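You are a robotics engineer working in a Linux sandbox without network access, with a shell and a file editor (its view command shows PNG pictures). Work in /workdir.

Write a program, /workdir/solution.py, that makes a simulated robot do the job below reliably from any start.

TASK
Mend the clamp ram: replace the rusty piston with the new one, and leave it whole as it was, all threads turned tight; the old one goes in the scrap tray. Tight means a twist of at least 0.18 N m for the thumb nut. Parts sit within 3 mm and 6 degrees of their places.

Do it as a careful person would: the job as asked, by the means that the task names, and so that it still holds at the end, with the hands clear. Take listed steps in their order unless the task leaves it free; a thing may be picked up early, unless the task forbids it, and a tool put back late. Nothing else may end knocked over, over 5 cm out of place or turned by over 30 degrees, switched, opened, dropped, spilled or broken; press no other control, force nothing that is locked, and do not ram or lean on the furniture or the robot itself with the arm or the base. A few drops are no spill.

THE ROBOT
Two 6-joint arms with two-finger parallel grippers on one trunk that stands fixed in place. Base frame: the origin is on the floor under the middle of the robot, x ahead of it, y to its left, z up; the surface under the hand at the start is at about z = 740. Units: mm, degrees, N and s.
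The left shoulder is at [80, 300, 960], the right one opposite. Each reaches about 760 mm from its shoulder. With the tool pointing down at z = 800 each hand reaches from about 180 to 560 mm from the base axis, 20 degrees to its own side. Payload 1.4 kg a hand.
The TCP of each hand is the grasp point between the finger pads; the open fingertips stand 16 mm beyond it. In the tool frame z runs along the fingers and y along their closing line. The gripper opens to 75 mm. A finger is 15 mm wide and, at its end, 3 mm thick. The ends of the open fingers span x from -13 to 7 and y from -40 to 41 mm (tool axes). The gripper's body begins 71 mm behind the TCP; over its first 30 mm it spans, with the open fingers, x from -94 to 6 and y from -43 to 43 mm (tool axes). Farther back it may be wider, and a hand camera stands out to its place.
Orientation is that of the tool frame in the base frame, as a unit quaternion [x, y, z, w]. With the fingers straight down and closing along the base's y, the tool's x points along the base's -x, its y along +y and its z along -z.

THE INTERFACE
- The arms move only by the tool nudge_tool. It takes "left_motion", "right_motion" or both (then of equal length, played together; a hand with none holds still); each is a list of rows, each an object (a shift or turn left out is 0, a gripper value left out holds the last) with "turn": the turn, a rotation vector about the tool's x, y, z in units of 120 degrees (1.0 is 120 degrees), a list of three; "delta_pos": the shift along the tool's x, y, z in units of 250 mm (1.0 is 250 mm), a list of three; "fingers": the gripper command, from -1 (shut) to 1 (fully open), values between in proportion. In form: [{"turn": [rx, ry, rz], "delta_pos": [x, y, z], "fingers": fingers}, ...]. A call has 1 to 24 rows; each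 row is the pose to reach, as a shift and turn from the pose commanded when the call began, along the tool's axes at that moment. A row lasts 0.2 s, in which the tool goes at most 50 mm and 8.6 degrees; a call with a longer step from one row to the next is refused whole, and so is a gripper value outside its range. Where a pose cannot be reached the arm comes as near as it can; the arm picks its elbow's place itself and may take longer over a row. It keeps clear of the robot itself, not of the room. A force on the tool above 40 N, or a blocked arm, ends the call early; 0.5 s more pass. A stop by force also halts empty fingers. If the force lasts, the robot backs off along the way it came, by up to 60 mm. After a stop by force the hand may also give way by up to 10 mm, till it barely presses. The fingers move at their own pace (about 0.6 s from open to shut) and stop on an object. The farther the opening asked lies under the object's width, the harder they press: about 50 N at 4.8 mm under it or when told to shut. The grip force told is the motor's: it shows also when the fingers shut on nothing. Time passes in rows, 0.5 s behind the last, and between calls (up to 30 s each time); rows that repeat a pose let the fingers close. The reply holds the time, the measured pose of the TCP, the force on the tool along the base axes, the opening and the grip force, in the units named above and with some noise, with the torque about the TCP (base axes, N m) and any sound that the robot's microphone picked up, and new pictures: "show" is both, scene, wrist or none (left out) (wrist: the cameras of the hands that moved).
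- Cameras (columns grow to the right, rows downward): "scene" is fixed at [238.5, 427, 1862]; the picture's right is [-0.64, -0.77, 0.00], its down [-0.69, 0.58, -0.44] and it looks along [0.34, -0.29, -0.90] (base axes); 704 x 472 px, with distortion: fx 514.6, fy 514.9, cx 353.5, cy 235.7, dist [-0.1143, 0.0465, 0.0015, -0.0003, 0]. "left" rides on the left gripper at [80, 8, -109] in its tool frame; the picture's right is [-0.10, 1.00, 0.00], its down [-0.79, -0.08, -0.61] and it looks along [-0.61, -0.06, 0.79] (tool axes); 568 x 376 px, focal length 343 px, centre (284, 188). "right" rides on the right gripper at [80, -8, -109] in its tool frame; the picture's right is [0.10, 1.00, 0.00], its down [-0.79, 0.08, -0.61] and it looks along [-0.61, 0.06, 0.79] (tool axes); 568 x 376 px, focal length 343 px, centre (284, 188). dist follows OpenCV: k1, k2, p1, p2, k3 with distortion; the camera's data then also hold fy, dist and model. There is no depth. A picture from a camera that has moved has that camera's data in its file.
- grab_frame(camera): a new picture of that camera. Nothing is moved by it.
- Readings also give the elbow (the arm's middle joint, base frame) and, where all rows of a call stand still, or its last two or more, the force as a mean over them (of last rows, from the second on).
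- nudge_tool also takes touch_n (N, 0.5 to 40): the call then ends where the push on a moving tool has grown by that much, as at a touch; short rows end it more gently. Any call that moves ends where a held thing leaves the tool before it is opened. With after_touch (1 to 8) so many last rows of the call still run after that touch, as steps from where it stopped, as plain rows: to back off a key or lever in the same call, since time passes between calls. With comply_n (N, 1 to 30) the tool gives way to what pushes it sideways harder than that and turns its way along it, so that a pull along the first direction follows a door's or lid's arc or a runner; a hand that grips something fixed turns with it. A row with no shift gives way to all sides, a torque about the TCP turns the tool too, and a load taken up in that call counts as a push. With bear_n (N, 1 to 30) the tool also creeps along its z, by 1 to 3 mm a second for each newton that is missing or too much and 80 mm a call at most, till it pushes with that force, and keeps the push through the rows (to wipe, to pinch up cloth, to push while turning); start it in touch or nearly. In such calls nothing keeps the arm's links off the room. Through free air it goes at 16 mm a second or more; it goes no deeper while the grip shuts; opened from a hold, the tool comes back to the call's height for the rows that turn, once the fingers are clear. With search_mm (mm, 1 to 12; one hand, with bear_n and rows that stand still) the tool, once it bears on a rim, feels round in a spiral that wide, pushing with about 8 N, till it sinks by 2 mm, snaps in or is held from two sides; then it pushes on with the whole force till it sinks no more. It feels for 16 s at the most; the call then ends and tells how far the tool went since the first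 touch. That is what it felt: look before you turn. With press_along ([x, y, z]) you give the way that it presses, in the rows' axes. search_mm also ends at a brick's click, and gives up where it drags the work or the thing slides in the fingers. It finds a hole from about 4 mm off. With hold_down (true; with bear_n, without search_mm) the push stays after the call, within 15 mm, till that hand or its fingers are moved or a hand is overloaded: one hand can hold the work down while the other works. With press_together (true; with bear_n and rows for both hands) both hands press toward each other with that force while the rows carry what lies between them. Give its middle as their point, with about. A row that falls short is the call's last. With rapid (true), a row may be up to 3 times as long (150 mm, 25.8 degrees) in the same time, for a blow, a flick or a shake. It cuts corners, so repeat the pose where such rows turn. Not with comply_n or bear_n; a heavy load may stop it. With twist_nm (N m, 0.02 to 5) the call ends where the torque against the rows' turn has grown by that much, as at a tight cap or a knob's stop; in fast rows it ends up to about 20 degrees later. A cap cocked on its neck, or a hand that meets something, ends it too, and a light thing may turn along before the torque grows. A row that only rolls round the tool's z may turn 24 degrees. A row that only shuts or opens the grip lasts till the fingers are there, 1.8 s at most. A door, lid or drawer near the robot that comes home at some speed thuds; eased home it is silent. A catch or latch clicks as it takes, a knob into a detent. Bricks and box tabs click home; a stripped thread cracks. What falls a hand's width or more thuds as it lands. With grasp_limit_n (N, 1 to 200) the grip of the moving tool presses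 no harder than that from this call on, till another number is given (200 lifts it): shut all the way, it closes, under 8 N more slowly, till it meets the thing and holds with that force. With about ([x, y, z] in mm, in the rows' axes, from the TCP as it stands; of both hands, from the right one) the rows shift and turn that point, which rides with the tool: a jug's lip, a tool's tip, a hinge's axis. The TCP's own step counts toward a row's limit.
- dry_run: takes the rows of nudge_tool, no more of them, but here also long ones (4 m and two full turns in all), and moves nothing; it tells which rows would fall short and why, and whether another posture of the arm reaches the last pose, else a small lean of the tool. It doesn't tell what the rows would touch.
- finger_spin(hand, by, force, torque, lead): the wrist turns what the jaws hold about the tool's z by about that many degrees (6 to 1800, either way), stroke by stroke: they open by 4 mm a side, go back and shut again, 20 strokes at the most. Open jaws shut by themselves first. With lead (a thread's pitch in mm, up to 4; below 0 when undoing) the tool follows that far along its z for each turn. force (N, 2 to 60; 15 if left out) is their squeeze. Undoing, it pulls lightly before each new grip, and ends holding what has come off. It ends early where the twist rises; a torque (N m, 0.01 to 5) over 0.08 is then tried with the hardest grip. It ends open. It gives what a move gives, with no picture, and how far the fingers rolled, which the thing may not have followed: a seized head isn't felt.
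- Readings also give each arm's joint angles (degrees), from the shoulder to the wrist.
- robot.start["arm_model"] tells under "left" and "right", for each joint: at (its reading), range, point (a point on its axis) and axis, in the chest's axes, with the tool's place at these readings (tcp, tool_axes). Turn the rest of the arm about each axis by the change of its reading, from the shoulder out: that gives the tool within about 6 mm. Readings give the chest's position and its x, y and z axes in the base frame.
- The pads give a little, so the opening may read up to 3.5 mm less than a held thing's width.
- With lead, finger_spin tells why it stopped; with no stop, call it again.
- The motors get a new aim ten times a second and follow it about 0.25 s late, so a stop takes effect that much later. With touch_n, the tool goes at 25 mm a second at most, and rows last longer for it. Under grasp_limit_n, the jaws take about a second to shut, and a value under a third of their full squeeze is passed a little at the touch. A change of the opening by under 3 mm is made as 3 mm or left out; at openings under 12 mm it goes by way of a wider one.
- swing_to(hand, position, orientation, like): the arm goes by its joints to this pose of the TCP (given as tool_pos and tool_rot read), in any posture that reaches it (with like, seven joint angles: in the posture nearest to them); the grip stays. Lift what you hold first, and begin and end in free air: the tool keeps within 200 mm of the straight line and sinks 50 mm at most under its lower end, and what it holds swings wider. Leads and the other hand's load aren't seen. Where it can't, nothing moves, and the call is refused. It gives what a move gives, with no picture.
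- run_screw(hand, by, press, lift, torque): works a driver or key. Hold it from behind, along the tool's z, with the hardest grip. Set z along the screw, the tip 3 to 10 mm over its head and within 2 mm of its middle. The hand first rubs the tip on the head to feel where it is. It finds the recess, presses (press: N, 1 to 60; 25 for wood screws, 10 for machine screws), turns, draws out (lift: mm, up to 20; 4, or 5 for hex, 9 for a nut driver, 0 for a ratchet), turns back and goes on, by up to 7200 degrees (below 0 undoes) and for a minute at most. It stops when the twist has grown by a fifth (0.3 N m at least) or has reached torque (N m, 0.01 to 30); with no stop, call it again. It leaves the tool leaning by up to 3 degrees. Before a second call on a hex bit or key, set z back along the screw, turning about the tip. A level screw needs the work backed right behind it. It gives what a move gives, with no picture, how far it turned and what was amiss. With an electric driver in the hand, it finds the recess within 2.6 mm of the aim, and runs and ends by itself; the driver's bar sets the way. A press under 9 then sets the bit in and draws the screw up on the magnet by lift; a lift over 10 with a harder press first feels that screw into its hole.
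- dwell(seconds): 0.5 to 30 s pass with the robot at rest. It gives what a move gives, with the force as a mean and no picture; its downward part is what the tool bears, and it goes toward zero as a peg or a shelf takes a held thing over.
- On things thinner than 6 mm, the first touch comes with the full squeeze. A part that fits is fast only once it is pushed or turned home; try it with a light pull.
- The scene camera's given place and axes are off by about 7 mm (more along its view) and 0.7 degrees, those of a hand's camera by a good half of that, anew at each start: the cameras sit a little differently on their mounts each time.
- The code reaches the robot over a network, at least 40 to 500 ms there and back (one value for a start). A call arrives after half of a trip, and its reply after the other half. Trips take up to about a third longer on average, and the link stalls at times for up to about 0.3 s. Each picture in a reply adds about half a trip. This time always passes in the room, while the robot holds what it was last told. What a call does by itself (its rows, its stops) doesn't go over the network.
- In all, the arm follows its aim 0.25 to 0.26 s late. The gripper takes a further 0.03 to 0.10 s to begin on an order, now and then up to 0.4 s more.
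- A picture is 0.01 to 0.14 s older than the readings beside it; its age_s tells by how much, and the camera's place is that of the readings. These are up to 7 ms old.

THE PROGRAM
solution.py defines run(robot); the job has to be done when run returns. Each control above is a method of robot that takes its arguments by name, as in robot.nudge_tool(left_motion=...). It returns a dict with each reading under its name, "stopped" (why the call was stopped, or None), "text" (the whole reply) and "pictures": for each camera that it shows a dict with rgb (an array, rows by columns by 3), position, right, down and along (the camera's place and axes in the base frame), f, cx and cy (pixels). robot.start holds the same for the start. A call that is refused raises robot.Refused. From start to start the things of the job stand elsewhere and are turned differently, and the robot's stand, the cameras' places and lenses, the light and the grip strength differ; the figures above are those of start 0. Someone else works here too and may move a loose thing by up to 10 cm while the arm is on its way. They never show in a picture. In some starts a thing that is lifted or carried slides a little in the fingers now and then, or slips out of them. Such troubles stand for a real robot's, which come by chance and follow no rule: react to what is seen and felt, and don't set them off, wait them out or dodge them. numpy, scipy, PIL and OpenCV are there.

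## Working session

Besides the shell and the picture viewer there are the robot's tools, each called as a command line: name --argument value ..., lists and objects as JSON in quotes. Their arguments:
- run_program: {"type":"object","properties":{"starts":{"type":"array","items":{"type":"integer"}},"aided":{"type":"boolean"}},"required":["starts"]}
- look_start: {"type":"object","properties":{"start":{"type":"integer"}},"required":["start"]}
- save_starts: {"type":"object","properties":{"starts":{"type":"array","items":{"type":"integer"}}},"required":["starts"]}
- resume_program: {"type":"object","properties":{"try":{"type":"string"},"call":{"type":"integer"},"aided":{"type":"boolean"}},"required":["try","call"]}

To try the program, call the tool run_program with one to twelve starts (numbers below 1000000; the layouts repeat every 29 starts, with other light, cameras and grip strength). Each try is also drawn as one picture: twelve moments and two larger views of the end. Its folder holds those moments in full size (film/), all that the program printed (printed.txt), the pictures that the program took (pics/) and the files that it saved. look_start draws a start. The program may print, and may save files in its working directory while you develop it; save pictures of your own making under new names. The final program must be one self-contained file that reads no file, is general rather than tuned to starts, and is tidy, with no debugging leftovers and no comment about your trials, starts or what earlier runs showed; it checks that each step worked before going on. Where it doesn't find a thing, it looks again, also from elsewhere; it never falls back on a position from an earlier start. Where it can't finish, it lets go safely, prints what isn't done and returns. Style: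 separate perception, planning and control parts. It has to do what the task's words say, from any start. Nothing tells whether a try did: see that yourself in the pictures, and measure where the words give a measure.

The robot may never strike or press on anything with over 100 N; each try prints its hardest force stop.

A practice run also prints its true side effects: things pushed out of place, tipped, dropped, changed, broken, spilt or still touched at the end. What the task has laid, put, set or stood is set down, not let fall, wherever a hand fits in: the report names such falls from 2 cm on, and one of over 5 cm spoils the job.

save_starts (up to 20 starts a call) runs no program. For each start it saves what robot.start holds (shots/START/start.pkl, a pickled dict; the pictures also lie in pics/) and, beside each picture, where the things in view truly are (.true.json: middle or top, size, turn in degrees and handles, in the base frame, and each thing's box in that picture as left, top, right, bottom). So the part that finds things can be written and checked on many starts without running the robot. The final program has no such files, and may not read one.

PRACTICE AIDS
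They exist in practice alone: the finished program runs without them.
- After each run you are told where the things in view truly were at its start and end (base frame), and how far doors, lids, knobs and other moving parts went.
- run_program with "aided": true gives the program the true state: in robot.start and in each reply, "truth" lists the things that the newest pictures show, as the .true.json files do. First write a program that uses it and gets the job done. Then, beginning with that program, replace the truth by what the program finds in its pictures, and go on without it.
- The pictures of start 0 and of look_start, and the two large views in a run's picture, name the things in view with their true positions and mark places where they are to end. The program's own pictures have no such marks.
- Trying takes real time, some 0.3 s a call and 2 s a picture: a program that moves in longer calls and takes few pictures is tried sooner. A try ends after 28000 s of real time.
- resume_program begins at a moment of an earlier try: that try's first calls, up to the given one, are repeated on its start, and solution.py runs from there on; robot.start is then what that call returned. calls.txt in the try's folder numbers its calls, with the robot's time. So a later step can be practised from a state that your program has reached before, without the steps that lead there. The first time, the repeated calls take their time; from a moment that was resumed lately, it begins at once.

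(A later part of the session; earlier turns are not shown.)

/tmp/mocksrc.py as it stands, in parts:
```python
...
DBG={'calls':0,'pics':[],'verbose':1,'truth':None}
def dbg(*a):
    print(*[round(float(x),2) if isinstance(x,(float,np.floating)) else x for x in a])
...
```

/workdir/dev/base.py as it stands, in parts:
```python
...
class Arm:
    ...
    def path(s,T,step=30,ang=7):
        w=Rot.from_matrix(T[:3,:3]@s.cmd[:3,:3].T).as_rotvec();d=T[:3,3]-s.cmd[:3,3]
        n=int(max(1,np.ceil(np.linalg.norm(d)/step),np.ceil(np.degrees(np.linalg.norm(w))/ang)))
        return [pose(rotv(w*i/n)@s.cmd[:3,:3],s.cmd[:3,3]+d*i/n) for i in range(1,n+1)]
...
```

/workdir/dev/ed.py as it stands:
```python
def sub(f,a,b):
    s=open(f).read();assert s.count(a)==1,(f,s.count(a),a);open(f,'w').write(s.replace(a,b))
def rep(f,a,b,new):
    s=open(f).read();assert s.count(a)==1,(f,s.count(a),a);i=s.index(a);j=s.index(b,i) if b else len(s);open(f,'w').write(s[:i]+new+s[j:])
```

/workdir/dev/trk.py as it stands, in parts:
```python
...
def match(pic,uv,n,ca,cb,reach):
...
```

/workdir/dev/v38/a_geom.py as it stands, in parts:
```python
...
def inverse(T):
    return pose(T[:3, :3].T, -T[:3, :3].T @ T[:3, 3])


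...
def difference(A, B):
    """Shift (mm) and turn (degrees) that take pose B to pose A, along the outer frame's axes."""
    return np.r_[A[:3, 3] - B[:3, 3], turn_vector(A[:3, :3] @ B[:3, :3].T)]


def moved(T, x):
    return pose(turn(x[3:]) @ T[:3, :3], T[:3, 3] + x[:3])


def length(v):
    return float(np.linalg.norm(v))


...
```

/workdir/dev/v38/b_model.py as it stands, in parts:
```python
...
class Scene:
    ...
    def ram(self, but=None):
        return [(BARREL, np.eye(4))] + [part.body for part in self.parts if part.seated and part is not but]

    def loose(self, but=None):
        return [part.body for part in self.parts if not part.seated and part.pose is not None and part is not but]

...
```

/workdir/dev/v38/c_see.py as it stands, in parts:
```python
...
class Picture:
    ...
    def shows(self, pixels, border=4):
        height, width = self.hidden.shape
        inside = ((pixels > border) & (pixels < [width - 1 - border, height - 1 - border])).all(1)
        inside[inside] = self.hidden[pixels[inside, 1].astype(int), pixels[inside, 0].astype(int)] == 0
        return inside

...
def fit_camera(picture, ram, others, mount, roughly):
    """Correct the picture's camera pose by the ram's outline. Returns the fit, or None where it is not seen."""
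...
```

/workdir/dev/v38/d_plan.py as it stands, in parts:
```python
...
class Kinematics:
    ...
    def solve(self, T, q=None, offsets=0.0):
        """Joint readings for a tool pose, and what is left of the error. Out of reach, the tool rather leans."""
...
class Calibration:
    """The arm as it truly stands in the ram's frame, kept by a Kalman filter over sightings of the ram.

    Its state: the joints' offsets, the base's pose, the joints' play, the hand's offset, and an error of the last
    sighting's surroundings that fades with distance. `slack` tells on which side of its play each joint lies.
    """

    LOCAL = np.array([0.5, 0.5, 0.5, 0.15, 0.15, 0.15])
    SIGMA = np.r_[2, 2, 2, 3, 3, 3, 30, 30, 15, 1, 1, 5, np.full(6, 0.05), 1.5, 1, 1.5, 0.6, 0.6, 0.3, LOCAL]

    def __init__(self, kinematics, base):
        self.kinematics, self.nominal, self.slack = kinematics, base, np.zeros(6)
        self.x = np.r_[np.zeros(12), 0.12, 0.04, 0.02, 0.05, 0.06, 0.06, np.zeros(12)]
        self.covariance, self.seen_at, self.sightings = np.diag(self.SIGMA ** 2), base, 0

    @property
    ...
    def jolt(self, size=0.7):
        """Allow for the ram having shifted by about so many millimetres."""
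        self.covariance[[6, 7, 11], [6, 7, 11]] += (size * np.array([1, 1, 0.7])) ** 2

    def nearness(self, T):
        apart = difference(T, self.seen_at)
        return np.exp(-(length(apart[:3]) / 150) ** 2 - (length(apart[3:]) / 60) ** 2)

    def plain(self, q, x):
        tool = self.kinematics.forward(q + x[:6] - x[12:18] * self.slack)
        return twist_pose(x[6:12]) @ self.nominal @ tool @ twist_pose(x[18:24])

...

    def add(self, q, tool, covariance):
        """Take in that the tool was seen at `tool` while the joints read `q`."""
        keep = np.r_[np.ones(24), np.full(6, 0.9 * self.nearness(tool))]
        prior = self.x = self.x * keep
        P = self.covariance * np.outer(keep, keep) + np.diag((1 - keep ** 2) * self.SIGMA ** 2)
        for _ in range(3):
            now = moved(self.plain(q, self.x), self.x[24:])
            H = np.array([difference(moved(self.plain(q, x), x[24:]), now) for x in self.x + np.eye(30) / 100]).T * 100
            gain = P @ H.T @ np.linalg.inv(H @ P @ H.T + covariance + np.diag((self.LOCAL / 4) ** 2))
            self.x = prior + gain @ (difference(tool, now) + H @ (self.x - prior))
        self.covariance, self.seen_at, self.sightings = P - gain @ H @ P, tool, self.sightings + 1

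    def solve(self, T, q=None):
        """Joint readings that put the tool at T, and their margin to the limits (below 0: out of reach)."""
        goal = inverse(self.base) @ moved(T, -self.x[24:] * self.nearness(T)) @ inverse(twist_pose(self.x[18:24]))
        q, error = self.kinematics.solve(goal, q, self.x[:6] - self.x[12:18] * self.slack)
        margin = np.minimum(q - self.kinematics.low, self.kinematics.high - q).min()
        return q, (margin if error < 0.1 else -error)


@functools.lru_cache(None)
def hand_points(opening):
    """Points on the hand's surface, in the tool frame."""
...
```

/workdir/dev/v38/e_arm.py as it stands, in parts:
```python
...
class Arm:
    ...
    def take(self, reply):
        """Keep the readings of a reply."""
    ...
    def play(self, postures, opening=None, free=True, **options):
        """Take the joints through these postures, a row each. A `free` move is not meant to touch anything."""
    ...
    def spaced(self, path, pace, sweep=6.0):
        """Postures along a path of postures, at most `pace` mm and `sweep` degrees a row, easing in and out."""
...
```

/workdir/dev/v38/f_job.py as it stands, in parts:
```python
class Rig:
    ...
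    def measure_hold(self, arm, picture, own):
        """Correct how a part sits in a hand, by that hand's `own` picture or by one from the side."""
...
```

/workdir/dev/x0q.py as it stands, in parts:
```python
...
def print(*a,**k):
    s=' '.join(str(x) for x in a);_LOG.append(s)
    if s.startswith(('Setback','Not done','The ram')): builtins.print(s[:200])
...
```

```bash
cd /workdir/dev; sed -n 1,330p f_job.py
```

```text
class Rig:
    """Both arms with their cameras: getting about, and keeping the scene up to date."""

    def __init__(self, robot):
        self.robot, self.scene = robot, Scene()
        self.arms = {hand: Arm(robot, hand) for hand in ("left", "right")}
        self.in_the_way = set(self.arms)
        for arm in self.arms.values():
            picture = Picture(robot.start["pictures"][arm.hand])
            mount, fit = find_mount(picture, arm.mount, arm.opening)
            arm.mount = mount if fit.share > 0.4 else arm.mount

    @property
    def models(self):
        return {hand: arm.model for hand, arm in self.arms.items()}

    def holder(self, part):
        return next((arm for arm in self.arms.values() if arm.part is part), None)

    def jolt(self):
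        for model in self.models.values():
            model.jolt()

    # ---- getting about ----

    def travel(self, arm, goal, opening=None):
        points = hand_points(round(max(arm.opening, opening or 0)))
        if arm.part:
            points = np.vstack([points, apply(arm.hold, arm.part.outline)])
        bodies = self.scene.bodies(but=arm.part) if arm.model.sightings else []
        path = None if goal is None else route(arm.model, arm.want, goal, points, bodies)
        if path is None:
            raise Setback(f"the {arm.hand} hand has no safe way")
        arm.play(arm.spaced(path, 25 if arm.part else 35), opening)

    def make_room(self, hand=None):
        """Send the arms to their sides, all but the one of this hand."""
        for other in sorted(self.in_the_way - {hand}, key=lambda name: self.arms[name].part is not None):
            arm, side = self.arms[other], 1 if other == "left" else -1
            place = (310, 370 * side, 1070 if arm.part else 1010)
            self.travel(arm, arm.model.base @ pose(hand_axes(15 * side, 10), place))
            self.in_the_way.discard(other)

    def use(self, hand):
        """Make room for one arm to work, and return it."""
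        self.make_room(hand)
        self.in_the_way.add(hand)
        return self.arms[hand]

    def watchers(self, arm):
        """Bring the other hand's camera, if there is room, to where it sees the top of the ram from the side."""
        other = self.arms["left" if arm.hand == "right" else "right"]
        points = np.vstack([apply(arm.tool, hand_points(75)) + height * UP for height in (-80, -40, 0)])
        tool = sideline(other.model, 130 * UP, 1 if other.hand == "left" else -1, points)
        if tool is None:
            return []
        self.in_the_way.add(other.hand)
        self.travel(other, tool)
        return [other]

    def hover(self, arm, tool, opening=None):
        """Go to a pose over the ram and calibrate the arm there, or nearby where the ram is hidden from there."""
        self.travel(arm, tool, opening)
        picture = self.look(arm)
        if picture.sighted > 150:
            return
        ram, carried = self.scene.ram(), [arm.part.body] if arm.part else []
        shift = max(side_steps(arm.model, tool), default=15 * UP,
                    key=lambda shift: min(prospect(picture, shift, ram, carried), 350) - length(shift))
        self.travel(arm, shifted(tool, shift))
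        if not self.look(arm).sighted and not picture.sighted and not arm.part:
            self.check_ram(arm)
        self.travel(arm, tool)

    # ---- looking ----

    def look(self, arm):
        """Take a picture; calibrate by the ram where it shows, and measure what the hands hold."""
        picture, rough = arm.picture(), arm.model.sightings < 2
        holders = [holder for holder in self.arms.values() if holder.part]
        for holder in holders:
            holder.part.pose = holder.load
        fit = fit_camera(picture, self.scene.ram(), self.scene.loose(), arm.mount, rough)
        seen = picture.camera @ inverse(arm.mount)
        surprise = not rough and length(difference(seen, arm.tool)[:3]) > 14
        if fit and (fit.found > 150 or not surprise):
            dbg('   sight', arm.hand, difference(seen, arm.tool))  # DBG
            arm.model.jolt(15 * surprise)
            arm.model.add(picture.q, seen, fit.covariance)
            picture.sighted = fit.found
        picture.camera = arm.tool @ arm.mount
        for holder in holders:
            self.measure_hold(holder, picture, holder is arm)
        return picture

    def measure_hold(self, arm, picture, own):
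        """Correct how a part sits in a hand, by that hand's `own` picture or by one from the side."""
        tool, part, others, found = arm.tool, arm.part, self.scene.bodies(but=arm.part), None
        if own:
            found, fit = fit_held(picture, part, tool, arm.hold, arm.doubt, others)
            found, arm.doubt = (found, fit.covariance) if fit.share > 0.45 else (None, arm.doubt)
        elif picture.sighted and part.guided > 30:
            found = fit_watched(picture, part, arm.load, others + finger_bodies(tool, arm.opening))
            arm.doubt = arm.doubt + np.diag(np.square([1.5, 1.5, 1.5, 0, 0, 0.5]))
        dbg('   hold change', own, None if found is None else difference(found, arm.load))  # DBG
        if found is not None:
            arm.hold = inverse(tool) @ found
        part.pose = arm.load
        dbg_true(self, part)  # DBG

    def view(self, arm, target, distance, swing=0):
        self.travel(arm, viewpoint(arm.model, target, distance, swing, self.scene.bodies(but=arm.part)))
        return self.look(arm)

    def level_on_ram(self, part):
        """How far above its seat a part shows, from one side after another; None where it is not on the ram."""
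        for hand, swing in (("left", 0), ("right", 0), ("left", 50)):
            picture = self.view(self.use(hand), np.r_[part.seat[:2, 3], 115], 300, swing)
            level = self.level_of(picture, part) if picture.sighted else None
            if level is not None:
                return level
        return None

    def overview(self, bodies):
        """Where the scene camera shows these bodies, in the base frame."""
        self.make_room()
        picture = Picture(self.robot.grab_frame(camera="scene")["pictures"]["scene"])
        picture.camera = picture.told_pose
        return [T for _, T in candidates(picture, bodies, (150, -600, 660, 600, BOARD_LEVEL), range(-90, 90, 10), 4)]

    def find_ram(self):
        for place in self.overview(self.scene.ram())[:3]:
            dbg('ram', place[:3, 3], heading_of(place))  # DBG
            for arm in self.arms.values():
                arm.model = Calibration(arm.kinematics, inverse(place))
            try:
                for hand in ("right", "left"):
                    self.calibrate(self.use(hand))
                return
            except Setback:
                self.make_room()
        raise Setback("the ram was not found")

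    def calibrate(self, arm):
        for swing, distance in ((0, 340), (30, 300), (-60, 300), (70, 320), (-30, 400), (0, 420)):
            if arm.model.sightings < 4:
                self.view(arm, 80 * UP, distance, swing)
        if arm.model.sightings < 2:
            raise Setback(f"the {arm.hand} camera does not see the ram")

    def check_ram(self, arm):
        if not any(self.view(arm, 80 * UP, 340, swing).sighted for swing in (0, 35)):
            self.find_ram()
            raise Setback("the ram had moved")

    def find_tray(self):
        tray = self.scene.tray
        for place in self.overview([([TRAY_SHAPE], np.eye(4))])[:1]:
            tray.last_seen = self.arms["left"].model.nominal @ place
        self.locate(tray)

    def survey(self, place, distance, swing=0):
        """A picture of a place on the board, taken by the nearer hand."""
        return self.view(self.use("left" if place[1] > -80 else "right"), np.r_[place[:2], 0], distance, swing)

    def rust_in_tray(self):
        """Look at the tray anew, and tell whether the rusty piston shows in it from two sides."""
        tray, floor = self.scene.tray, np.mgrid[-45:46:5, -75:76:5, 15:16].reshape(3, -1).T
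        for swing in (0, 70):
            self.locate(tray)
            picture = self.survey(tray.pose[:3, 3], 380, swing)
            if not self.spot(picture, tray):
                raise Setback("the scrap tray is not where it was")
            share = colour_share(picture, apply(tray.pose, floor), self.scene.ram(), ("rust",)) or 0
            dbg('   rust share', share)  # DBG
            if share < 0.04:
                return False
        return True

    def spot(self, picture, part):
        """Correct the pose of a loose part if it is seen about where it should be; else it counts as lost."""
        found, fit = fit_nearby(picture, part, part.pose, self.scene.bodies(but=part))
        if not fit.good:
            part.lose()
            return False
        part.pose = found
        dbg_true(self, part)  # DBG
        return True

    def locate(self, part):
        """Look for a part whose place is not known: on the ram, where it was last, then all over the board."""
        if part.pose is not None:
            return
        views = [(place, 400) for place in ((60, 250), (120, 60), (60, 380), (60, -150), (-20, 100), (60, -330))]
        if part.last_seen is not None:
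            views = [(part.last_seen[:3, 3], 360, swing) for swing in (0, 50)] + views
            if part.guided and length((part.last_seen - part.seat)[:2, 3]) < 30:
                level = self.level_on_ram(part)
                if level is not None:
                    return part.sit(level)
        for view in views:
            glimpse = search(self.survey(*view), part, self.scene.bodies())
            for swing in (-25, 35) * (glimpse is not None):
                found = search(self.survey(glimpse[:3, 3], 340, swing), part, self.scene.bodies())
                if found is not None:
                    return part.find(found)
        raise Setback(f"the {part.name} was not found")

    def level_of(self, picture, part, expected=0.0):
        level = fit_level(picture, part, expected, self.scene.bodies(but=part))
        dbg('   LEVEL', part.name, level)  # DBG
        dbg_true(self, part)  # DBG
        return level


class Fitter(Rig):
    """Takes parts, puts them down, fits them to the ram and turns its nuts."""

    # ---- taking and putting ----

    def reach_down(self, arm, goal):
        """Lower the open hand from straight above to `goal`."""
        arm.settle(pose(goal[:3, :3], np.r_[goal[:2, 3], arm.tool[2, 3]]), PINCH, (2.5, 8, 2, 3), 3)
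        arm.go(goal, pace=8, free=False)
        if arm.lag[2] > 8:
            raise Setback("the fingers met something")
        arm.accept()

    def pick(self, part, goal=None, rise=0.0):
        """Take a part, if it can be such that it can be put at `goal` from `rise` above; returns the arm."""
        def sighted(picture):
            if not part.seated and not self.spot(picture, part):
                raise Setback(f"the {part.name} is not where it was")
            return pose(nearest_axes(part.pose, axes, part.is_round), part.pose[:3, 3]) @ inverse(hold)

        if self.holder(part):
            return self.withdraw(self.use(self.holder(part).hand))
        if part.upright:
            plan = best_grasp(self.models, self.scene, part, goal, rise) or best_grasp(self.models, self.scene, part)
        else:
            plan = righting_grasp(self.models, self.scene, part)
        if not plan:
            if not part.seated:
                part.lose()
            raise Setback(f"no hand can get at the {part.name}")
        arm, hold, tool = self.use(plan[0]), *plan[1:]
        axes, above = (tool @ hold)[:3, :3], (part.top - apply(tool, PINCH)[2] + 25) * UP
        dbg('PICK', part.name, arm.hand, heading_of(tool[:, 1:]) - 90, 180 - tilt_of(tool), 'tilt', tilt_of(part.pose))  # DBG
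        if part.seated:
            self.hover(arm, shifted(tool, above), room_for(part))
        else:
            tool = sighted(self.view(arm, apply(part.pose, part.height / 3 * UP), 260 + part.height / 2))
            self.travel(arm, shifted(tool, above), room_for(part))
            tool = sighted(self.look(arm))
        self.reach_down(arm, tool)
        tool = sighted(self.look(arm))
        arm.settle(tool, PINCH, (1.5, 2, 1.2, 1.5), 4)
        arm.hold = inverse(arm.tool) @ tool @ hold
        arm.hold[1, 3] = hold[1, 3]
        arm.doubt = np.diag(np.square([2, 0.5, 2, 0.7, 1.5, 1]))
        arm.grip(0, part.squeeze)
        self.jolt()
        arm.check_grip(part)
        guided, was = (part.guided - part.level) * part.seated, (part.pose, part.seated)
        arm.part, part.seated = part, False
        if not self.lift(arm, guided):
            arm.part, (part.pose, part.seated) = None, was
            raise Setback(f"the {part.name} does not come off")
        self.look(arm)
        return arm

    def fetch(self, part, goal, rise):
        """Take a part, first standing it up if it has fallen; returns the arm and the tool pose to put it at `goal`."""
        for _ in range(6):
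            self.locate(part)
            if part.upright:
                arm = self.pick(part, goal, rise)
                stance = best_stance(arm.model, part, arm.hold, goal, rise - 5, self.scene.bodies(but=part))
                if stance:
                    return arm, stance[1]
            self.park(part, goal[:2, 3])
        raise Setback(f"the {part.name} cannot be brought to its place")

    def lift(self, arm, guided):
        """Draw the held part up in stages, off what guides it. Returns whether it came; if not, it is put back."""
        place, sag = arm.load, arm.part.sag
        for height in np.linspace(14, max(guided + 10, 14), int(guided / 25 + 1.9)):
            arm.steer(place, height + sag, 6)
            for radius in (1, 2):
                if arm.lag[2] < -8 - sag:
                    arm.wiggle(radius, radius / 2)
            dbg('   lift lag', arm.lag, 'drift', difference(arm.load, place))  # DBG
            if arm.lag[2] < -8 - sag:
                arm.steer(place, 0, 6)
                return False
        arm.accept()
        return True

    def withdraw(self, arm):
        """Draw the held part off the ram if it is on it; where it will not come, leave it there. Returns the arm."""
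        part = arm.part
        if part.is_over_seat(arm.load) and arm.level < part.guided + 5:
            arm.relax()
            if not self.lift(arm, max(part.guided - arm.level, 0)):
                self.release(arm)
                part.lose()
                raise Setback(f"the {part.name} is stuck")
        return arm

    def lower(self, arm, place, depth):
        """Press the held part toward `depth` under `place`; returns how far above `place` it comes to rest."""
        arm.go(shifted(arm.tool_for(place), -depth * UP), pace=4, free=False)
        dbg('   lower', difference(arm.load, place)[:5], 'lag', arm.lag[:3])  # DBG
        return arm.load[2, 3] - place[2, 3]

    def release(self, arm):
        arm.relax()
        part, arm.part = arm.part, None
        part.pose = pose(turn([0, 0, heading_of(arm.load)]), arm.load[:3, 3])
        arm.grip(room_for(part))
        arm.rise(part.top - apply(arm.tool, PINCH)[2] + 35)

    def leave(self, arm):
        """Lower the held part till it rests on whatever is under it, and let go."""
        for _ in range(40):
            if arm.lag[2] < 7:
                arm.rise(-8, free=False)
        self.release(arm)

    def is_free(self, arm, place):
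```

```bash
cd /workdir/dev; sed -n 330,630p f_job.py; cat dbg.py x0q.py x1.py mkfinal.py
```

```text
    def is_free(self, arm, place):
        """Hold the part over a place, and tell whether the board there looks bare."""
        self.travel(arm, shifted(place @ inverse(arm.hold), 30 * UP))
        points = place[:3, 3] + drum(min(arm.part.radius + 8, 40), 0, 0, "none").edges(UP, 5)[0]
        share = colour_share(self.look(arm), points, self.scene.ram() + [arm.part.body], VIVID)
        dbg('   ground', share)  # DBG
        return (share or 0) < 0.15

    def set_down(self, arm, place):
        part = arm.part
        arm.settle(shifted(arm.tool_for(place), 18 * UP), arm.hold[:3, 3], (3, 4, 1.2, 3), 4)
        for depth in (10, 18, 26):
            rest = self.lower(arm, place, depth)
            if rest > 9:
                self.scene.bad_spots.append(place[:3, 3])
                raise Setback(f"the {part.name} met something")
            if rest + depth > 6:
                break
        self.release(arm)

    def park(self, part, toward=(0, 0)):
        """Put a part on a free spot of the board, on its way toward a place."""
        arm = self.pick(part)
        for place in itertools.islice(parking_places(arm.model, self.scene, part, arm.hold, toward), 0, 20, 2):
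            dbg('PARK', place[:3, 3], tilt_of(place))  # DBG
            if self.is_free(arm, place):
                self.set_down(arm, place)
                if tilt_of(place) > 5:
                    part.lose()
                else:
                    self.spot(self.look(arm), part)
                return self.locate(part)
        raise Setback(f"there is no room for the {part.name}")

    def scrap(self, part):
        """Stand the rusty piston in the scrap tray."""
        if self.holder(part):
            self.park(part)
        if not self.rust_in_tray() or part.pose is not None:
            arm, tool = self.fetch(part, shifted(self.scene.tray.pose, TRAY_FLOOR * UP), 65)
            place = tool @ arm.hold
            self.travel(arm, shifted(tool, 55 * UP))
            self.look(arm)
            self.set_down(arm, place)
            part.lose()
            if not self.rust_in_tray():
                raise Setback(f"the {part.name} is not seen in the tray")
        part.pose = shifted(self.scene.tray.pose, TRAY_FLOOR * UP)

    # ---- fitting ----

    def align(self, arm, eyes, place):
        """Hold the part still at a place."""
        for height, slack in ((3, (2, 3, 1, 1)), (0, (0.8, 2, 0.7, 0.6))):
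            for eye in eyes:
                self.look(eye)
            arm.settle(arm.tool_for(shifted(place, height * UP)), arm.hold[:3, 3], slack)

    def work_in(self, arm, level, depth, wanted):
        """Press the held part to `depth` under `level`, and wiggle it till it has come under `wanted`."""
        place = arm.tool_for(shifted(arm.part.seat, level * UP)) @ arm.hold
        self.lower(arm, place, depth)
        for radius in (1.3, 2.3, 3.3):
            if arm.level >= wanted:
                arm.steer(place, -depth, 4)
                arm.wiggle(radius, 0 if arm.part.is_round else 0.7 * radius)
                dbg('   wiggle', radius, difference(arm.load, place)[:5])  # DBG
        return arm.level < wanted

    def descend(self, arm, level):
        """Let the held part down what guides it in stages; returns whether it came to about that level."""
        return all(self.work_in(arm, stage, 0, stage + 9) for stage in np.arange(level, arm.level - 15, 22)[::-1])

    def enter(self, arm, eyes, rim):
        """Work the held part past a rim at that level; returns whether it went.

        Where it catches, it is aimed anew: against the way it drifted in sinking, and then round about.
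        """
        drift = np.zeros(3)
        for size, bearing in ((0, 0), (0, 0), (1.7, 180), (1.7, 60), (1.7, 300), (2.6, 120), (2.6, 240), (2.6, 0)):
            place = shifted(arm.part.seat, turn([0, 0, bearing]) @ [size, 0, rim] - drift)
            self.align(arm, eyes, shifted(place, 6 * UP))
            if self.lower(arm, place, 11) < -4.5:
                return True
            drift = 0.7 * difference(arm.load, place)[:3] * [1, 1, 0]
            if self.work_in(arm, rim, 7, rim - 4.5):
                return True
            dbg('MISFIT', arm.part.name, rim)  # DBG
            arm.relax()
        return False

    def insert(self, arm, eyes, rest):
        """Take the held part from over the ram down to the level `rest`; returns whether it is seen to be there."""
        part, studs = arm.part, STUD_TOP - BARREL_TOP
        if not self.enter(arm, eyes, part.guided):
            return False
        if part is self.scene.head and not (self.descend(arm, studs + 9) and self.enter(arm, eyes, studs)):
            return False
        for depth in (10, 20, 35) * self.descend(arm, rest + 12):
            self.work_in(arm, rest, depth, rest + part.play - 0.5)
            arm.relax()
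            for eye in eyes:
                self.look(eye)
            dbg('   INSERTED', difference(arm.load, shifted(part.seat, rest * UP))[:5])  # DBG
            if tilt_of(arm.load) > 7:
                return False
            if arm.level < rest + part.play:
                return part.is_over_seat(arm.load)
        return False

    def fit(self, part):
        """Put a part on the ram; a nut is left lying on its thread."""
        rest = THREAD_LENGTH if part in self.scene.nuts else 0
        self.locate(part)
        if part.seated and part.level < rest + part.play:
            return
        arm, tool = self.fetch(part, part.seat, part.guided + 20)
        self.hover(arm, shifted(tool, (part.guided + 20) * UP))
        if arm.barely_holds:
            self.park(part)
            raise Setback(f"the {part.name} has slid in the fingers")
        eyes = [arm] + (self.watchers(arm) if part.guided > 30 else [])
        if not self.insert(arm, eyes, rest):
            self.park(part)
            raise Setback(f"the {part.name} did not go in")
        self.release(arm)
        self.jolt()
        part.sit(rest)
        level = self.level_on_ram(part) if part is self.scene.pad else self.level_of(self.look(eyes[-1]), part, rest)
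        if level is None or level > rest + part.play:
            part.lose()
            raise Setback(f"the {part.name} is not seen in its place")

    # ---- turning the nuts ----

    def reach_nut(self, nut, way):
        """Put open fingers round a nut; returns the arm and the tool poses of a stroke (`way` 1 undoes it)."""
        plan = best_strokes(self.models, self.scene, nut)
        if not plan:
            raise Setback(f"no hand can turn the {nut.name}")
        arm, tools = self.use(plan[0]), plan[1][::way]
        middle, level = len(tools) // 2, nut.level
        self.hover(arm, shifted(tools[middle], (level + 30) * UP), nut.width + 14)
        self.reach_down(arm, shifted(tools[middle], level * UP))
        self.look(arm)
        arm.settle(shifted(tools[middle], level * UP), PINCH, (1.5, 2, 1.2, 3), 4)
        arm.sweep(tools[middle::-1], level, nut.width + 11)
        return arm, tools

    def stroke(self, arm, nut, tools, way):
        """Grip the nut, turn it through the tool poses, let go and turn back."""
        rise = way * PITCH * (len(tools) - 1) / 36
        level = np.clip(nut.level + rise / 2, 0, THREAD_LENGTH) - (way < 0)
        arm.sweep(tools, level, 0)
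        arm.check_grip(nut)
        arm.idle_twists.append(-way * arm.torque[2])
        nut.sit(nut.level + rise)
        arm.sweep(tools[::-1], level, nut.width + 11)

    def unscrew(self, nut):
        arm, tools = self.reach_nut(nut, 1)
        nut.sit(min(nut.level, THREAD_LENGTH - 0.8))
        while nut.level < THREAD_LENGTH + 0.4:
            self.stroke(arm, nut, tools, 1)
        nut.sit(THREAD_LENGTH)
        self.jolt()

    def run_down(self, nut):
        """Turn a nut down till it just meets the head; one nut drawn tight alone would tip the head."""
        arm, tools = self.reach_nut(nut, -1)
        for _ in range(22):
            steps = int((nut.level - 0.2) / PITCH * 36)
            if steps < 7:
                return
            self.stroke(arm, nut, tools[:steps + 1], -1)
            if 0.5 < nut.level < 3:
                level = self.level_of(self.look(arm), nut, nut.level)
                if level is not None:
                    nut.sit(level)
        self.unscrew(nut)
        self.park(nut)
        raise Setback(f"the {nut.name} does not go down its thread")

    def tighten(self, nut):
        """Turn a nut in small steps till the wrist feels it tight; returns how far the hand turned."""
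        arm, tools = self.reach_nut(nut, -1)
        twists, total = [], 0
        for _ in range(8):
            arm.grip(0)
            arm.check_grip(nut)
            start, angle = inverse(nut.seat) @ arm.tool, 0
            while angle < 10 * len(tools) - 25 and not is_tight(twists):
                angle += 12 if not twists or max(twists[-3:]) < 0.15 else 6
                arm.go(nut.seat @ pose(turn([0, 0, -angle])) @ start, free=False)
                twists.append(arm.torque[2] - np.median(arm.idle_twists))
            total += angle
            dbg('   twists', total, np.array(twists))  # DBG
            arm.relax()
            self.jolt()
            if is_tight(twists):
                arm.grip(nut.width + 11)
                nut.sit()
                return total
            arm.sweep(tools[angle // 10::-1], -0.5, nut.width + 11)
        raise Setback(f"the {nut.name} does not get tight")


def is_tight(twists):
    """Whether these twists (N m, beyond the wrist's own friction) show a nut that is amply tight."""
    twists = np.array(twists)
    return (twists > 0.5).any() or (twists > 0.38).sum() >= 2 or (twists > 0.29).sum() >= 10


class Job(Fitter):
    """The steps of the repair, each tried again after a setback."""

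    upset = False

    def steps(self):
        scene = self.scene
        steps = [("find the ram", self.find_ram), ("find the scrap tray", self.find_tray),
                 ("find the new piston", functools.partial(self.locate, scene.new))]
        steps += [(f"take off the {part.name}", functools.partial(self.take_off, part))
                  for part in (scene.pad, *scene.nuts, scene.head)]
        steps += [("put the rusty piston in the scrap tray", functools.partial(self.scrap, scene.old))]
        steps += [(f"fit the {part.name}", functools.partial(self.fit, part)) for part in (scene.new, scene.head)]
        steps += [(f"screw on the {nut.name}", functools.partial(self.screw_on, nut)) for nut in scene.nuts]
        return steps + [("tighten the thumb nuts", self.tighten_nuts),
                        ("fit the rubber pad", functools.partial(self.fit, scene.pad)),
                        ("check the ram", self.inspect)]

    def take_off(self, part):
        self.locate(part)
        if part.seated and part in self.scene.nuts:
            self.unscrew(part)
        if self.holder(part) or length(part.pose[:2, 3]) < 100:
            self.park(part)

    def screw_on(self, nut):
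        self.fit(nut)
        if nut.level > 1:
            self.run_down(nut)

    def tighten_nuts(self):
        """Tighten the nuts by turns, till one is found still tight."""
        for count, nut in enumerate(self.scene.nuts[::-1] * 3):
            self.screw_on(nut)
            if self.tighten(nut) < 60 and count >= 2:
                return

    def inspect(self):
        for part in (self.scene.head, *self.scene.nuts):
            level = self.level_on_ram(part)
            if level is None or level > part.play:
                raise Setback(f"the {part.name} is not seen in its place")

    def recover(self):
        """Take the push off the arms, and let go of what is not carried."""
        for hand in self.in_the_way:
            arm = self.arms[hand]
            arm.restart()
            if not arm.part and arm.squeeze > 5:
                arm.grip(arm.opening + 14)
        self.upset = False

    def attempt(self, step, tries=7):
        """Do a step, and again after each setback; returns whether it got done."""
        for _ in range(tries):
            try:
                if self.upset:
                    self.recover()
                step()
                return True
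            except Setback as setback:
                print("Setback:", setback)
                self.upset = True
        return False

    def put_away(self):
        """Set down what is still held, if need be right under the hand, and take the hands clear."""
        for arm in self.arms.values():
            self.attempt(lambda: arm.part and self.park(arm.part), 2)
            self.attempt(lambda: arm.part and self.leave(arm), 2)
        self.attempt(self.make_room, 3)

    def do(self):
        steps = self.steps()
        while steps and self.attempt(steps[0][1]):
            dbg('DONE', steps[0][0], self.arms['left'].reply['time'], self.arms['right'].reply['time'])  # DBG
            steps.pop(0)
            dbg_checkpoint(str(len(steps)), self)  # DBG
        self.put_away()
        print("Not done: " + "; ".join(name for name, _ in steps) if steps else "The ram is mended.")


import pickle,os,sys,time
np.set_printoptions(suppress=True,linewidth=220,precision=2)
DBG={'calls':0,'pics':[],'verbose':1,'truth':None}
def dbg(*a):
    print(*[round(float(x),2) if isinstance(x,(float,np.floating)) else x for x in a])
def dbg_call(arm,what,options,opening,n):
    r=arm.reply
    DBG.setdefault('log',[]).append((DBG['calls'],arm.hand,arm.want,arm.side,arm.q,r['stopped'],options,n,arm.force,arm.torque,arm.opening,arm.model.slack))
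    extra={k:v for k,v in r.items() if not(k.startswith(('left_','right_','chest','stopped in')) or k in('text','pictures','truth','time','stopped') or 'allow' in k)}
    if DBG['verbose'] or r['stopped'] or extra:
        dbg(f"[{DBG['calls']}]",r['time'],arm.hand[0],what,n,options or '',np.ravel(opening)[-1] if opening is not None else '','p',np.round(arm.tool[:3,3],1),'F',np.round(arm.force,1),'Tz',arm.torque[2],'w',arm.opening,arm.squeeze,(r['stopped'] or '')[:90],extra or '')
def dbg_picture(arm,p):
    p.n=DBG['calls'];DBG['pics'].append({'n':p.n,'hand':arm.hand,'opening':arm.opening,'mount':arm.mount,'camera':p.camera,'q':p.q,'fits':[],'truth':DBG['truth']})
def dbg_fit(name,p,fit,targets):
    if DBG['pics']: DBG['pics'][-1]['fits'].append((name,[([(s.is_round,s.centre,s.half,s.colour,s.blind) for s in so],fit.correction@T) for so,T in targets],fit.share,fit.found))
    dbg(f"[{DBG['calls']}]   fit",name,fit.share,fit.found,np.sqrt(np.diag(fit.covariance)))
class Spy:
    def __init__(s,r): s.r=r;s.start=r.start;s.Refused=r.Refused
    def __getattr__(s,n):
        f=getattr(s.r,n)
        def g(**k):
            o=f(**k)
            if n!='dry_run': DBG['calls']+=1
            if 'truth' in o: DBG['truth']=o['truth']
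            return o
        return g
def dbg_save():
    pickle.dump(DBG['pics'],open('pics.pkl','wb'));pickle.dump(DBG.get('log'),open('log.pkl','wb'))
def truth(name):
    return [(np.array(t['centre']),t['yaw'],t['tilt']) for t in DBG['truth'] if t['name']==name]
class _P(pickle.Pickler):
    def persistent_id(s,o):
        if isinstance(o,Spy): return 'robot'
        if isinstance(o,type) and globals().get(o.__name__) is o and o.__module__==Spy.__module__: return 'c:'+o.__name__
        if isinstance(o,list):
            for k in('BARREL','HEAD','NUT','PAD','OLD_PISTON','NEW_PISTON','TRAY'):
                if globals().get(k) is o: return 'c:'+k
def dbg_checkpoint(name,state):
    _P(open(f'ck_{name}.pkl','wb')).dump((DBG['calls'],DBG['truth'],state));print('CHECKPOINT',name,'call',DBG['calls'])
def dbg_restore(robot,run,name):
    import glob
    class U(pickle.Unpickler):
        def persistent_load(s,p): return robot if p=='robot' else globals()[p[2:]]
    DBG['calls'],DBG['truth'],state=U(open(glob.glob(f'/workdir/runs/{run}*/ck_{name}.pkl')[0],'rb')).load();return state
def dbg_true(job,part):
    if not DBG['truth'] or part.pose is None: return
    B=DBG.setdefault('c',truth('ram barrel')[0][0]*[1,1,0]+752*UP if truth('ram barrel') else None)
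    if B is None: del DBG['c'];return
    mine=apply(part.pose,[0,0,part.height/2]);T=truth(part.name.replace('left ','').replace('right ',''))
    if T:
        t=min(T,key=lambda t:length(t[0]-B-mine));dbg('      true',part.name,t[0]-B,t[1],t[2],'mine',np.round(mine,1),heading_of(part.pose),tilt_of(part.pose))
import builtins
_LOG=[]
def print(*a,**k):
    s=' '.join(str(x) for x in a);_LOG.append(s)
    if s.startswith(('Setback','Not done','The ram')): builtins.print(s[:200])
def run(robot):
    robot=Spy(robot);DBG['truth']=robot.start.get('truth')
    try: exp(robot)
    finally:
        dbg_save();open('log.txt','w').write('\n'.join(_LOG)+'\n')
def exp(robot):
    Job(robot).do()
import re
src=''.join(open(f).read() for f in 'a_geom.py b_model.py c_see.py d_plan.py e_arm.py f_job.py'.split())
src=''.join(l for l in src.splitlines(True) if not l.rstrip().endswith('# DBG'))
src=src.rstrip('\n')+'\n\n\ndef run(robot):\n    Job(robot).do()\n'
src=re.sub(r'\n{4,}','\n\n\n',src)
assert 'dbg' not in src.lower()
open('../solution.py','w').write(src)
print(len(src.splitlines()),'lines; long:',[i+1 for i,l in enumerate(src.splitlines()) if len(l)>120])
compile(src,'solution.py','exec')
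names=set(re.findall(r'^\s*(?:def|class) (\w+)',src,re.M))|set(re.findall(r'\b([A-Z][A-Z_]{2,})\b',src))
print('used once:',[n for n in sorted(names) if len(re.findall(r'\b'+n+r'\b',src))<2])
```

```bash
cd /workdir/dev; cat rp3.py; python3 - <<'E'
import re,glob,numpy as np
rows=[]
for f in sorted(glob.glob('/workdir/runs/03[58]_start*/log.txt')):
    L=open(f,errors='ignore').read().splitlines()
    cnt={'left':0,'right':0}
    last=None
    for l in L:
        m=re.match(r'\[(\d+)\]\s+fit (\S+) ([\d.]+) (\d+) \[(.*)\]',l)
        if m and m.group(2) in('camera','ram'): last=m
        if m: lastany=m
        m=re.match(r'\s+sight (\w+) \[(.*)\]',l)
        if m:
            cnt[m.group(1)]+=1
            d=np.array(m.group(2).split(),float)
            s=np.array(lastany.group(5).split(),float)
            rows.append((f.split('/')[3],int(lastany.group(1)),cnt[m.group(1)],np.linalg.norm(d[:3]),np.linalg.norm(d[3:]),int(lastany.group(4)),np.linalg.norm(s[:3]),lastany.group(2)))
print(len(rows),set(r[-1] for r in rows))
A=[r for r in rows if r[2]>4]
m=np.array([r[3] for r in A]);n=np.array([r[5] for r in A])
for lo,hi in((0,1),(1,2),(2,3),(3,4.5),(4.5,7),(7,14),(14,99)):
    k=(m>=lo)&(m<hi);print(lo,hi,k.sum(),'weak',(k&(n<=150)).sum())
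for r in A:
    if r[3]>5.5: print(r[0],r[1],r[2],'%.1f %.1f n=%d s=%.1f'%r[3:7])
E
```

```text
exec(open('rp2.py').read().split("if __name__")[0])
from multiprocessing import Pool
def mk(gate=1e9,reject=99,infl=0,drift=0,local=1,toR=0):
    def add(self,s,d,v):
        q,tool,cov=s['q'],s['seen'],s['cov']*(1+infl)
        if self.sightings>=4 and s['found']<=150 and length(v[:3])>reject+2*np.sqrt(np.trace(cov[:3,:3])): return
        SG=self.SIGMA*np.r_[np.ones(24),np.full(6,local)]
        keep=np.r_[np.ones(24),np.full(6,0.9*self.nearness(tool))]
        prior=self.x=self.x*keep
        P=self.covariance*np.outer(keep,keep)+np.diag((1-keep**2)*SG**2)
        P[range(6),range(6)]+=drift**2
        R=cov+np.diag((self.LOCAL/4)**2)
        for i in range(3):
            now=moved(self.plain(q,self.x),self.x[24:])
            H=np.array([difference(moved(self.plain(q,x),x[24:]),now) for x in self.x+np.eye(30)/100]).T*100
            miss=difference(tool,now)+H@(self.x-prior)
            if i==0 and self.sightings>=4:
                m2=miss@np.linalg.solve(H@P@H.T+R,miss);E=np.outer(miss,miss)*max(1/gate-1/m2,0)
                P[24:,24:]+=E*(1-toR);R=R+E*toR
            gain=P@H.T@np.linalg.inv(H@P@H.T+R);self.x=prior+gain@miss
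        self.covariance,self.seen_at,self.sightings=P-gain@H@P,tool,self.sightings+1
    return add
V=[{},dict(gate=20),dict(gate=10),dict(gate=20,reject=6),dict(gate=20,toR=.5),dict(gate=20,toR=1),dict(gate=20,infl=2),dict(gate=20,drift=.03),dict(gate=20,local=1.6),dict(gate=20,infl=2,local=1.6,reject=6)]
def f(a):
    k,r=a;near=[];inner=mk(**V[k])
    def add(m,s,d,v): near.append(m.nearness(s['seen']));inner(m,s,d,v)
    return [(o[0],o[1]['n'],o[1]['found'],length(o[3][:3]),length(o[3][3:]),n,o[4]) for o,n in zip(replay(r,add),near)]
with Pool(2) as pool:
  for k in range(len(V)):
    O=[o for o in sum(pool.map(f,[(k,r) for r in RUNS]),[]) if o[6]>=4];A=np.array([o[2:6] for o in O]);bad=np.array(['161' in o[0] for o in O])
    s=str(V[k]).ljust(55)
    for m in((A[:,0]>200)&(A[:,3]<.5),(A[:,0]>200)&(A[:,3]>=.5),A[:,0]<=200):
        e=A[m&~bad,1];s+=' | %d mean %.2f p99 %.1f rot %.2f'%(len(e),e.mean(),np.percentile(e,99),A[m&~bad,2].mean())
    print(s,'161:',np.array([o[3] for o in O if '161' in o[0] and 94<=o[1]<=150]),flush=True)
2211 {'ram'}
0 1 1115 weak 201
1 2 654 weak 201
2 3 187 weak 80
3 4.5 60 weak 29
4.5 7 14 weak 11
7 14 4 weak 3
14 99 1 weak 0
035_start119 185 11 6.6 1.0 n=128 s=7.4
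035_start123 366 36 5.9 1.4 n=408 s=0.6
035_start134 505 77 5.9 2.9 n=88 s=1.5
038_start137 45 10 5.9 0.8 n=55 s=2.4
038_start137 454 66 8.0 1.0 n=96 s=0.8
038_start139 200 11 6.4 0.8 n=125 s=9.3
038_start161 94 15 9.0 2.6 n=130 s=1.4
038_start161 100 16 9.1 1.0 n=170 s=1.2
038_start161 102 17 13.5 3.1 n=143 s=0.5
038_start161 104 18 14.1 1.7 n=435 s=0.4
```

```bash
cd /workdir/dev; grep -n "def fit_camera" -A48 c_see.py; grep -n "dwell\|def grab_frame\|def swing_to\|def nudge_tool" mock.py
```

```text
293:def fit_camera(picture, ram, others, mount, roughly):
294-    """Correct the picture's camera pose by the ram's outline. Returns the fit, or None where it is not seen."""
295-    def attempts():
296-        if not roughly:
297-            yield [4, 4, 4, 1, 1, 1], (8, 5, 3, 2, 2), np.zeros(3)
298-        shift = colour_shift(picture, targets, others, 100 if roughly else 40) * depth / picture.focal
299-        yield [20, 20, 20, 4, 4, 4] if roughly else [8, 8, 8, 2, 2, 2], (14, 10, 7, 5, 3, 2, 2), np.r_[shift, 0]
300-        for shift in ((4, 0, 0), (-4, 0, 0), (0, 4, 0), (0, -4, 0)):
301-            yield [4, 4, 4, 1, 1, 1], (12, 8, 5, 3, 2, 2), np.array(shift)
302-
303-    view, targets, others = inverse(picture.camera), in_view(picture, ram), in_view(picture, others)
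304-    frame, points = pose(view[:3, :3], inverse(mount)[:3, 3]), visible_edges(picture, targets, others, 2.5)[0]
305-    if len(points) < 90:
306-        return None
307-    depth, best = np.median(points[:, 2]), None
308-    for sigma, reaches, shift in attempts():
309-        fit = fit_bodies(picture, targets, others, frame, sigma, reaches, np.r_[frame[:3, :3].T @ shift, 0, 0, 0])
310-        best = fit if best is None or fit.merit > best.merit else best
311-        if best.share > 0.6:
312-            break
313-    dbg_fit('ram', picture, best, targets)  # DBG
314-    if best.share < 0.43 or best.found < 55:
315-        return None
316-    picture.camera = picture.camera @ inverse(best.correction)
317-    return best
318-
319-
320-def fit_part(picture, part, guess, others, frame, sigma, reaches=(8, 5, 3, 2, 2)):
321-    """A part's pose near a guess, and the fit. `sigma` is its leeway along the axes of `frame`."""
322-    target = in_view(picture, [(part.solids, guess)])
323-    fit = fit_bodies(picture, target, in_view(picture, others), inverse(picture.camera) @ frame, sigma, reaches,
324-                     gap=1.5 if part.radius < 30 else 2.5)
325-    dbg_fit(part.name, picture, fit, target)  # DBG
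326-    return picture.camera @ fit.correction @ target[0][1], fit
327-
328-
329-def fit_nearby(picture, part, guess, others, tries=5):
330-    """The pose of a part that rests on level ground as guessed and near the guess, and the fit."""
331-    def fit_from(start):
332-        frame = pose(p=apply(start, part.mark.centre))
333-        found, fit = fit_part(picture, part, start, others, frame, [10, 10, 2, 0.7, 0.7, 10], (12, 8, 5, 3, 2, 2))
334-        fits.append((moved(start, difference(found, start) * [1, 1, 1, 0, 0, 1]), fit))
335-        return max(fits, key=lambda pair: pair[1].merit)
336-
337-    fits = []
338-    for shift in ((0, 0), (0, -9), (0, 9), (8, 0), (-8, 0))[:tries]:
339-        best = fit_from(shifted(guess, picture.camera[:3, :2] @ shift * [1, 1, 0]))
340-        if best[1].share > 0.75:
341-            return best
96:    def nudge_tool(s,left_motion=None,right_motion=None,rapid=False,grasp_limit_n=None):
117:    def swing_to(s,hand,position,orientation,like):
119:    def grab_frame(s,camera):
```

```bash
cd /workdir/dev; cat > /tmp/e.py <<'E'
from ed import *
sub('f_job.py','''        arm.play(arm.spaced(path, 25 if arm.part else 35), opening)
''','''        arm.play(arm.spaced(path, 25 if arm.part else 35) + [path[-1]] * 4, opening)
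''')
rep('f_job.py','''    def look(self, arm):''','''    def measure_hold''','''    def sight(self, arm):
        """Take a picture and calibrate the arm by the ram in it, where it shows.

        An arm that is seen well off its readings may not have come to rest yet: it is given time and looks again.
        """
        for is_last in (False, True):
            picture, model = arm.picture(), arm.model
            fit = fit_camera(picture, self.scene.ram(), self.scene.loose(), arm.mount, model.sightings < 2)
            if not fit:
                return picture
            seen = picture.camera @ inverse(arm.mount)
            miss = length(difference(seen, arm.tool)[:3]) * (model.sightings > 1)
            usual = (6 if model.sightings > 3 else 14) + 2 * np.sqrt(np.trace(fit.covariance[:3, :3]))
            dbg('   sight', arm.hand, difference(seen, arm.tool), 'AGAIN' * is_last)  # DBG
            if is_last or miss < 0.65 * usual:
                break
            arm.take(self.robot.dwell(seconds=1))
        if miss < usual or fit.found > 150:
            model.jolt(miss * (miss > usual))
            model.add(picture.q, seen, fit.covariance)
            picture.sighted = fit.found
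        picture.camera = arm.tool @ arm.mount
        return picture

    def look(self, arm):
        """Take a picture; calibrate by the ram, and measure what the hands hold."""
        holders = [holder for holder in self.arms.values() if holder.part]
        for holder in holders:
            holder.part.pose = holder.load
        picture = self.sight(arm)
        for holder in holders:
            self.measure_hold(holder, picture, holder is arm)
        return picture

''')
rep('d_plan.py','''    def add(self, q, tool, covariance):''','''    def solve(self, T, q=None):
        """Joint readings that put''','''    def add(self, q, tool, covariance):
        """Take in that the tool was seen at `tool` while the joints read `q`.

        What is far beyond the expected miss is put down in halves to the surroundings and to the sighting itself.
        """
        keep = np.r_[np.ones(24), np.full(6, 0.9 * self.nearness(tool))]
        prior = self.x = self.x * keep
        P = self.covariance * np.outer(keep, keep) + np.diag((1 - keep ** 2) * self.SIGMA ** 2)
        noise = covariance + np.diag((self.LOCAL / 5) ** 2)
        for round_ in range(3):
            now = moved(self.plain(q, self.x), self.x[24:])
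            H = np.array([difference(moved(self.plain(q, x), x[24:]), now) for x in self.x + np.eye(30) / 100]).T * 100
            miss = difference(tool, now) + H @ (self.x - prior)
            if round_ == 0 and self.sightings > 3:
                size = miss @ np.linalg.solve(H @ P @ H.T + noise, miss)
                excess = np.outer(miss, miss) * (1 / 20 - 1 / max(size, 20))
                P[24:, 24:], noise = P[24:, 24:] + excess / 2, noise + excess / 2
            gain = P @ H.T @ np.linalg.inv(H @ P @ H.T + noise)
            self.x = prior + gain @ miss
        self.covariance, self.seen_at, self.sightings = P - gain @ H @ P, tool, self.sightings + 1

''')
sub('d_plan.py','LOCAL = np.array([0.5, 0.5, 0.5, 0.15, 0.15, 0.15])','LOCAL = np.array([0.65, 0.65, 0.65, 0.2, 0.2, 0.2])')
E
PYTHONPATH=. python3 /tmp/e.py; sed -n 85,148p mock.py
```

```text
            T=s.tool(h);ys=np.arange(-s.w[h]/2,s.w[h]/2,0.25);best=None
            for p in s.S.parts[:-1]:
                for dx,dz in((0,0),(0,4),(0,7),(3,0),(-4,0),(0,-4)):
                    pts=apply(inverse(p.pose)@T,PINCH+[dx,0,dz]+np.outer(ys,[0,1,0]));ins=ys[np.min([so.distance(pts) for so in p.solids],0)<0]
                    if len(ins) and (best is None or np.ptp(ins)>best[0]): best=np.ptp(ins),p,(ins[0]+ins[-1])/2
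            if best and best[0]>w:
                _,p,y=best;hold=inverse(T)@p.pose;hold[1,3]-=y;s.held[h]=p,hold;s.w[h]=best[0]-0.4;p.seated=False
                if abs(y)>3: s.note('OFFGRIP',h,p.name,round(y,1))
                s.slipat=s.rng.integers(1,7) if s.slips and (not s.only or s.only in p.name) and s.rng.random()<(0.2 if not s.only else 0.6) else -1
                return
        s.w[h]=w
    def nudge_tool(s,left_motion=None,right_motion=None,rapid=False,grasp_limit_n=None):
        h='left' if left_motion else 'right';rows=left_motion or right_motion;k=s.kin[h];T0=last=k.forward(s.cmd[h]);assert len(rows)<=24
        goals=[T0@pose(turn(np.array(r['turn'])*120),np.array(r['delta_pos'])*250) for r in rows]
        for g in goals:
            d=difference(g,last);last=g
            if length(d[:3])>50*(1+2*rapid) or length(d[3:])>8.6*(1+2*rapid): s.note('REFUSED',h,'',d);raise s.Refused('step too long')
        s.t+=0.9+0.2*len(rows)
        if s.moves and len(rows)>8 and not any(s.held.values()) and not rapid and s.tool(h)[2,3]>140 and s.rng.random()<0.04:
            p=s.rng.choice([p for p in s.S.parts if not p.seated and p.upright and length(p.pose[:2,3]-s.S.tray.pose[:2,3])>60] or [None])
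            if p: s.land(p,p.pose[:2,3],(0,),45);s.moves-=1;print('@@ moved',p.name,p.pose[:3,3])
        slip=-1
        if s.held[h] and not rapid and len(rows)>4 and not (s.held[h][0].ax is not None and s.held[h][0].thread is not None):
            s.slipat-=1
            if s.slipat==0: slip=s.rng.integers(len(rows));s.slips-=1
        for i,(r,g) in enumerate(zip(rows,goals)):
            if 'fingers' in r and i==1: s.fingers(h,(r['fingers']+1)*37.5)
            q,e=k.solve(g,s.cmd[h])
            if e>0.5: s.note('SHORT',h,'',round(e,1))
            s.place(h,q)
            if i==slip: s.let_go(h,True);s.w[h]=0;return s.reply('the held thing left the tool')
        return s.reply()
    def swing_to(s,hand,position,orientation,like):
        s.place(hand,np.array(like)[JOINTS]);return s.reply()
    def grab_frame(s,camera):
        if camera=='scene': return dict(pictures=s.start['pictures'])
        h=camera;C=s.kin[h].forward(s.q[h])@MOUNT[h];V=inverse(s.tool(h)@MOUNT[h]);f=343.
        d=dict(position=C[:3,3],right=C[:3,0],down=C[:3,1],along=C[:3,2],f=f,cx=284,cy=188,rgb=np.zeros((376,568,3),np.uint8));pic=Picture(d)
        u,v=np.meshgrid(np.arange(568.),np.arange(376.));R=pic.rays(np.c_[u.ravel(),v.ravel()]).reshape(376,568,3)
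        im=np.zeros((376,568,3),np.float32)+COL['table'];Z=np.full((376,568),np.inf);o='left' if h=='right' else 'right'
        for solids,T in [([BOARD],np.eye(4))]+s.S.bodies()+finger_bodies(s.tool(o),s.w[o]):
            T=V@T;org=inverse(T)[:3,3]
            for so in solids:
                cs=apply(T,so.centre+so.half*np.array(list(itertools.product((-1,1),repeat=3))))
                if cs[:,2].max()<5: continue
                px=pic.pixels(cs);a,b=(np.clip(px.min(0)-1,0,600).astype(int),np.clip(px.max(0)+2,0,600).astype(int)) if cs[:,2].min()>5 else((0,0),(568,376))
                sl=np.s_[a[1]:b[1],a[0]:b[0]];r=R[sl]
                if not r.size: continue
                lr=r.reshape(-1,3)@T[:3,:3];z,fc=so.entry(org,lr);z=z.reshape(r.shape[:2]);m=z<Z[sl];Z[sl][m]=z[m]
                im[sl][m]=np.array(COL[so.colour])*(np.array([.62,.62 if so.is_round else .8,1])[fc.reshape(z.shape)[m]])[:,None]
        pic.hide_hand(MOUNT[h],s.w[h]);im[cv2.erode(pic.hidden,np.ones((7,7)))>0]=COL['dark']
        d['rgb']=np.uint8(np.clip(cv2.GaussianBlur(im,(0,0),.6)+s.rng.normal(0,1.5,im.shape),0,255));s.t+=0.5
        if os.environ.get('PICS'): cv2.imwrite(f"/tmp/mp/{DBG['calls']+1}.png",d['rgb'][::-1,::-1,::-1])
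        return dict(pictures={h:d})
def find_mount(picture,mount,opening): return mount,Fit(None,1,1.,None)
def dbg_checkpoint(*a): pass
def dbg_fit(name,p,fit,targets): dbg(f"[{DBG['calls']}]   fit",name,fit.share,fit.found) if name=='ram' else 0
def dbg_picture(*a): pass
if __name__=='__main__':
    lay,seed,slips,moves=map(int,sys.argv[1:5]);M=Mock(lay,seed,slips,moves,sys.argv[5] if len(sys.argv)>5 else '');t=time.time();R=Spy(M)
    try: Job(R).do()
    except Exception: traceback.print_exc(file=sys.stdout);M.note('CRASH','','')
    S=M.S;ok=all(p.seated and abs(p.level)<1 for p in (S.pad,S.head,S.new,*S.nuts)) and all(n.thread<-.03 for n in S.nuts) and length(S.old.pose[:2,3]-S.tray.pose[:2,3])<60
    print('RESULT',sys.argv[1:],M.c[:2],'OK' if ok else 'FAIL','sim',round(M.t),'cpu',round(time.time()-t),M.notes)
```

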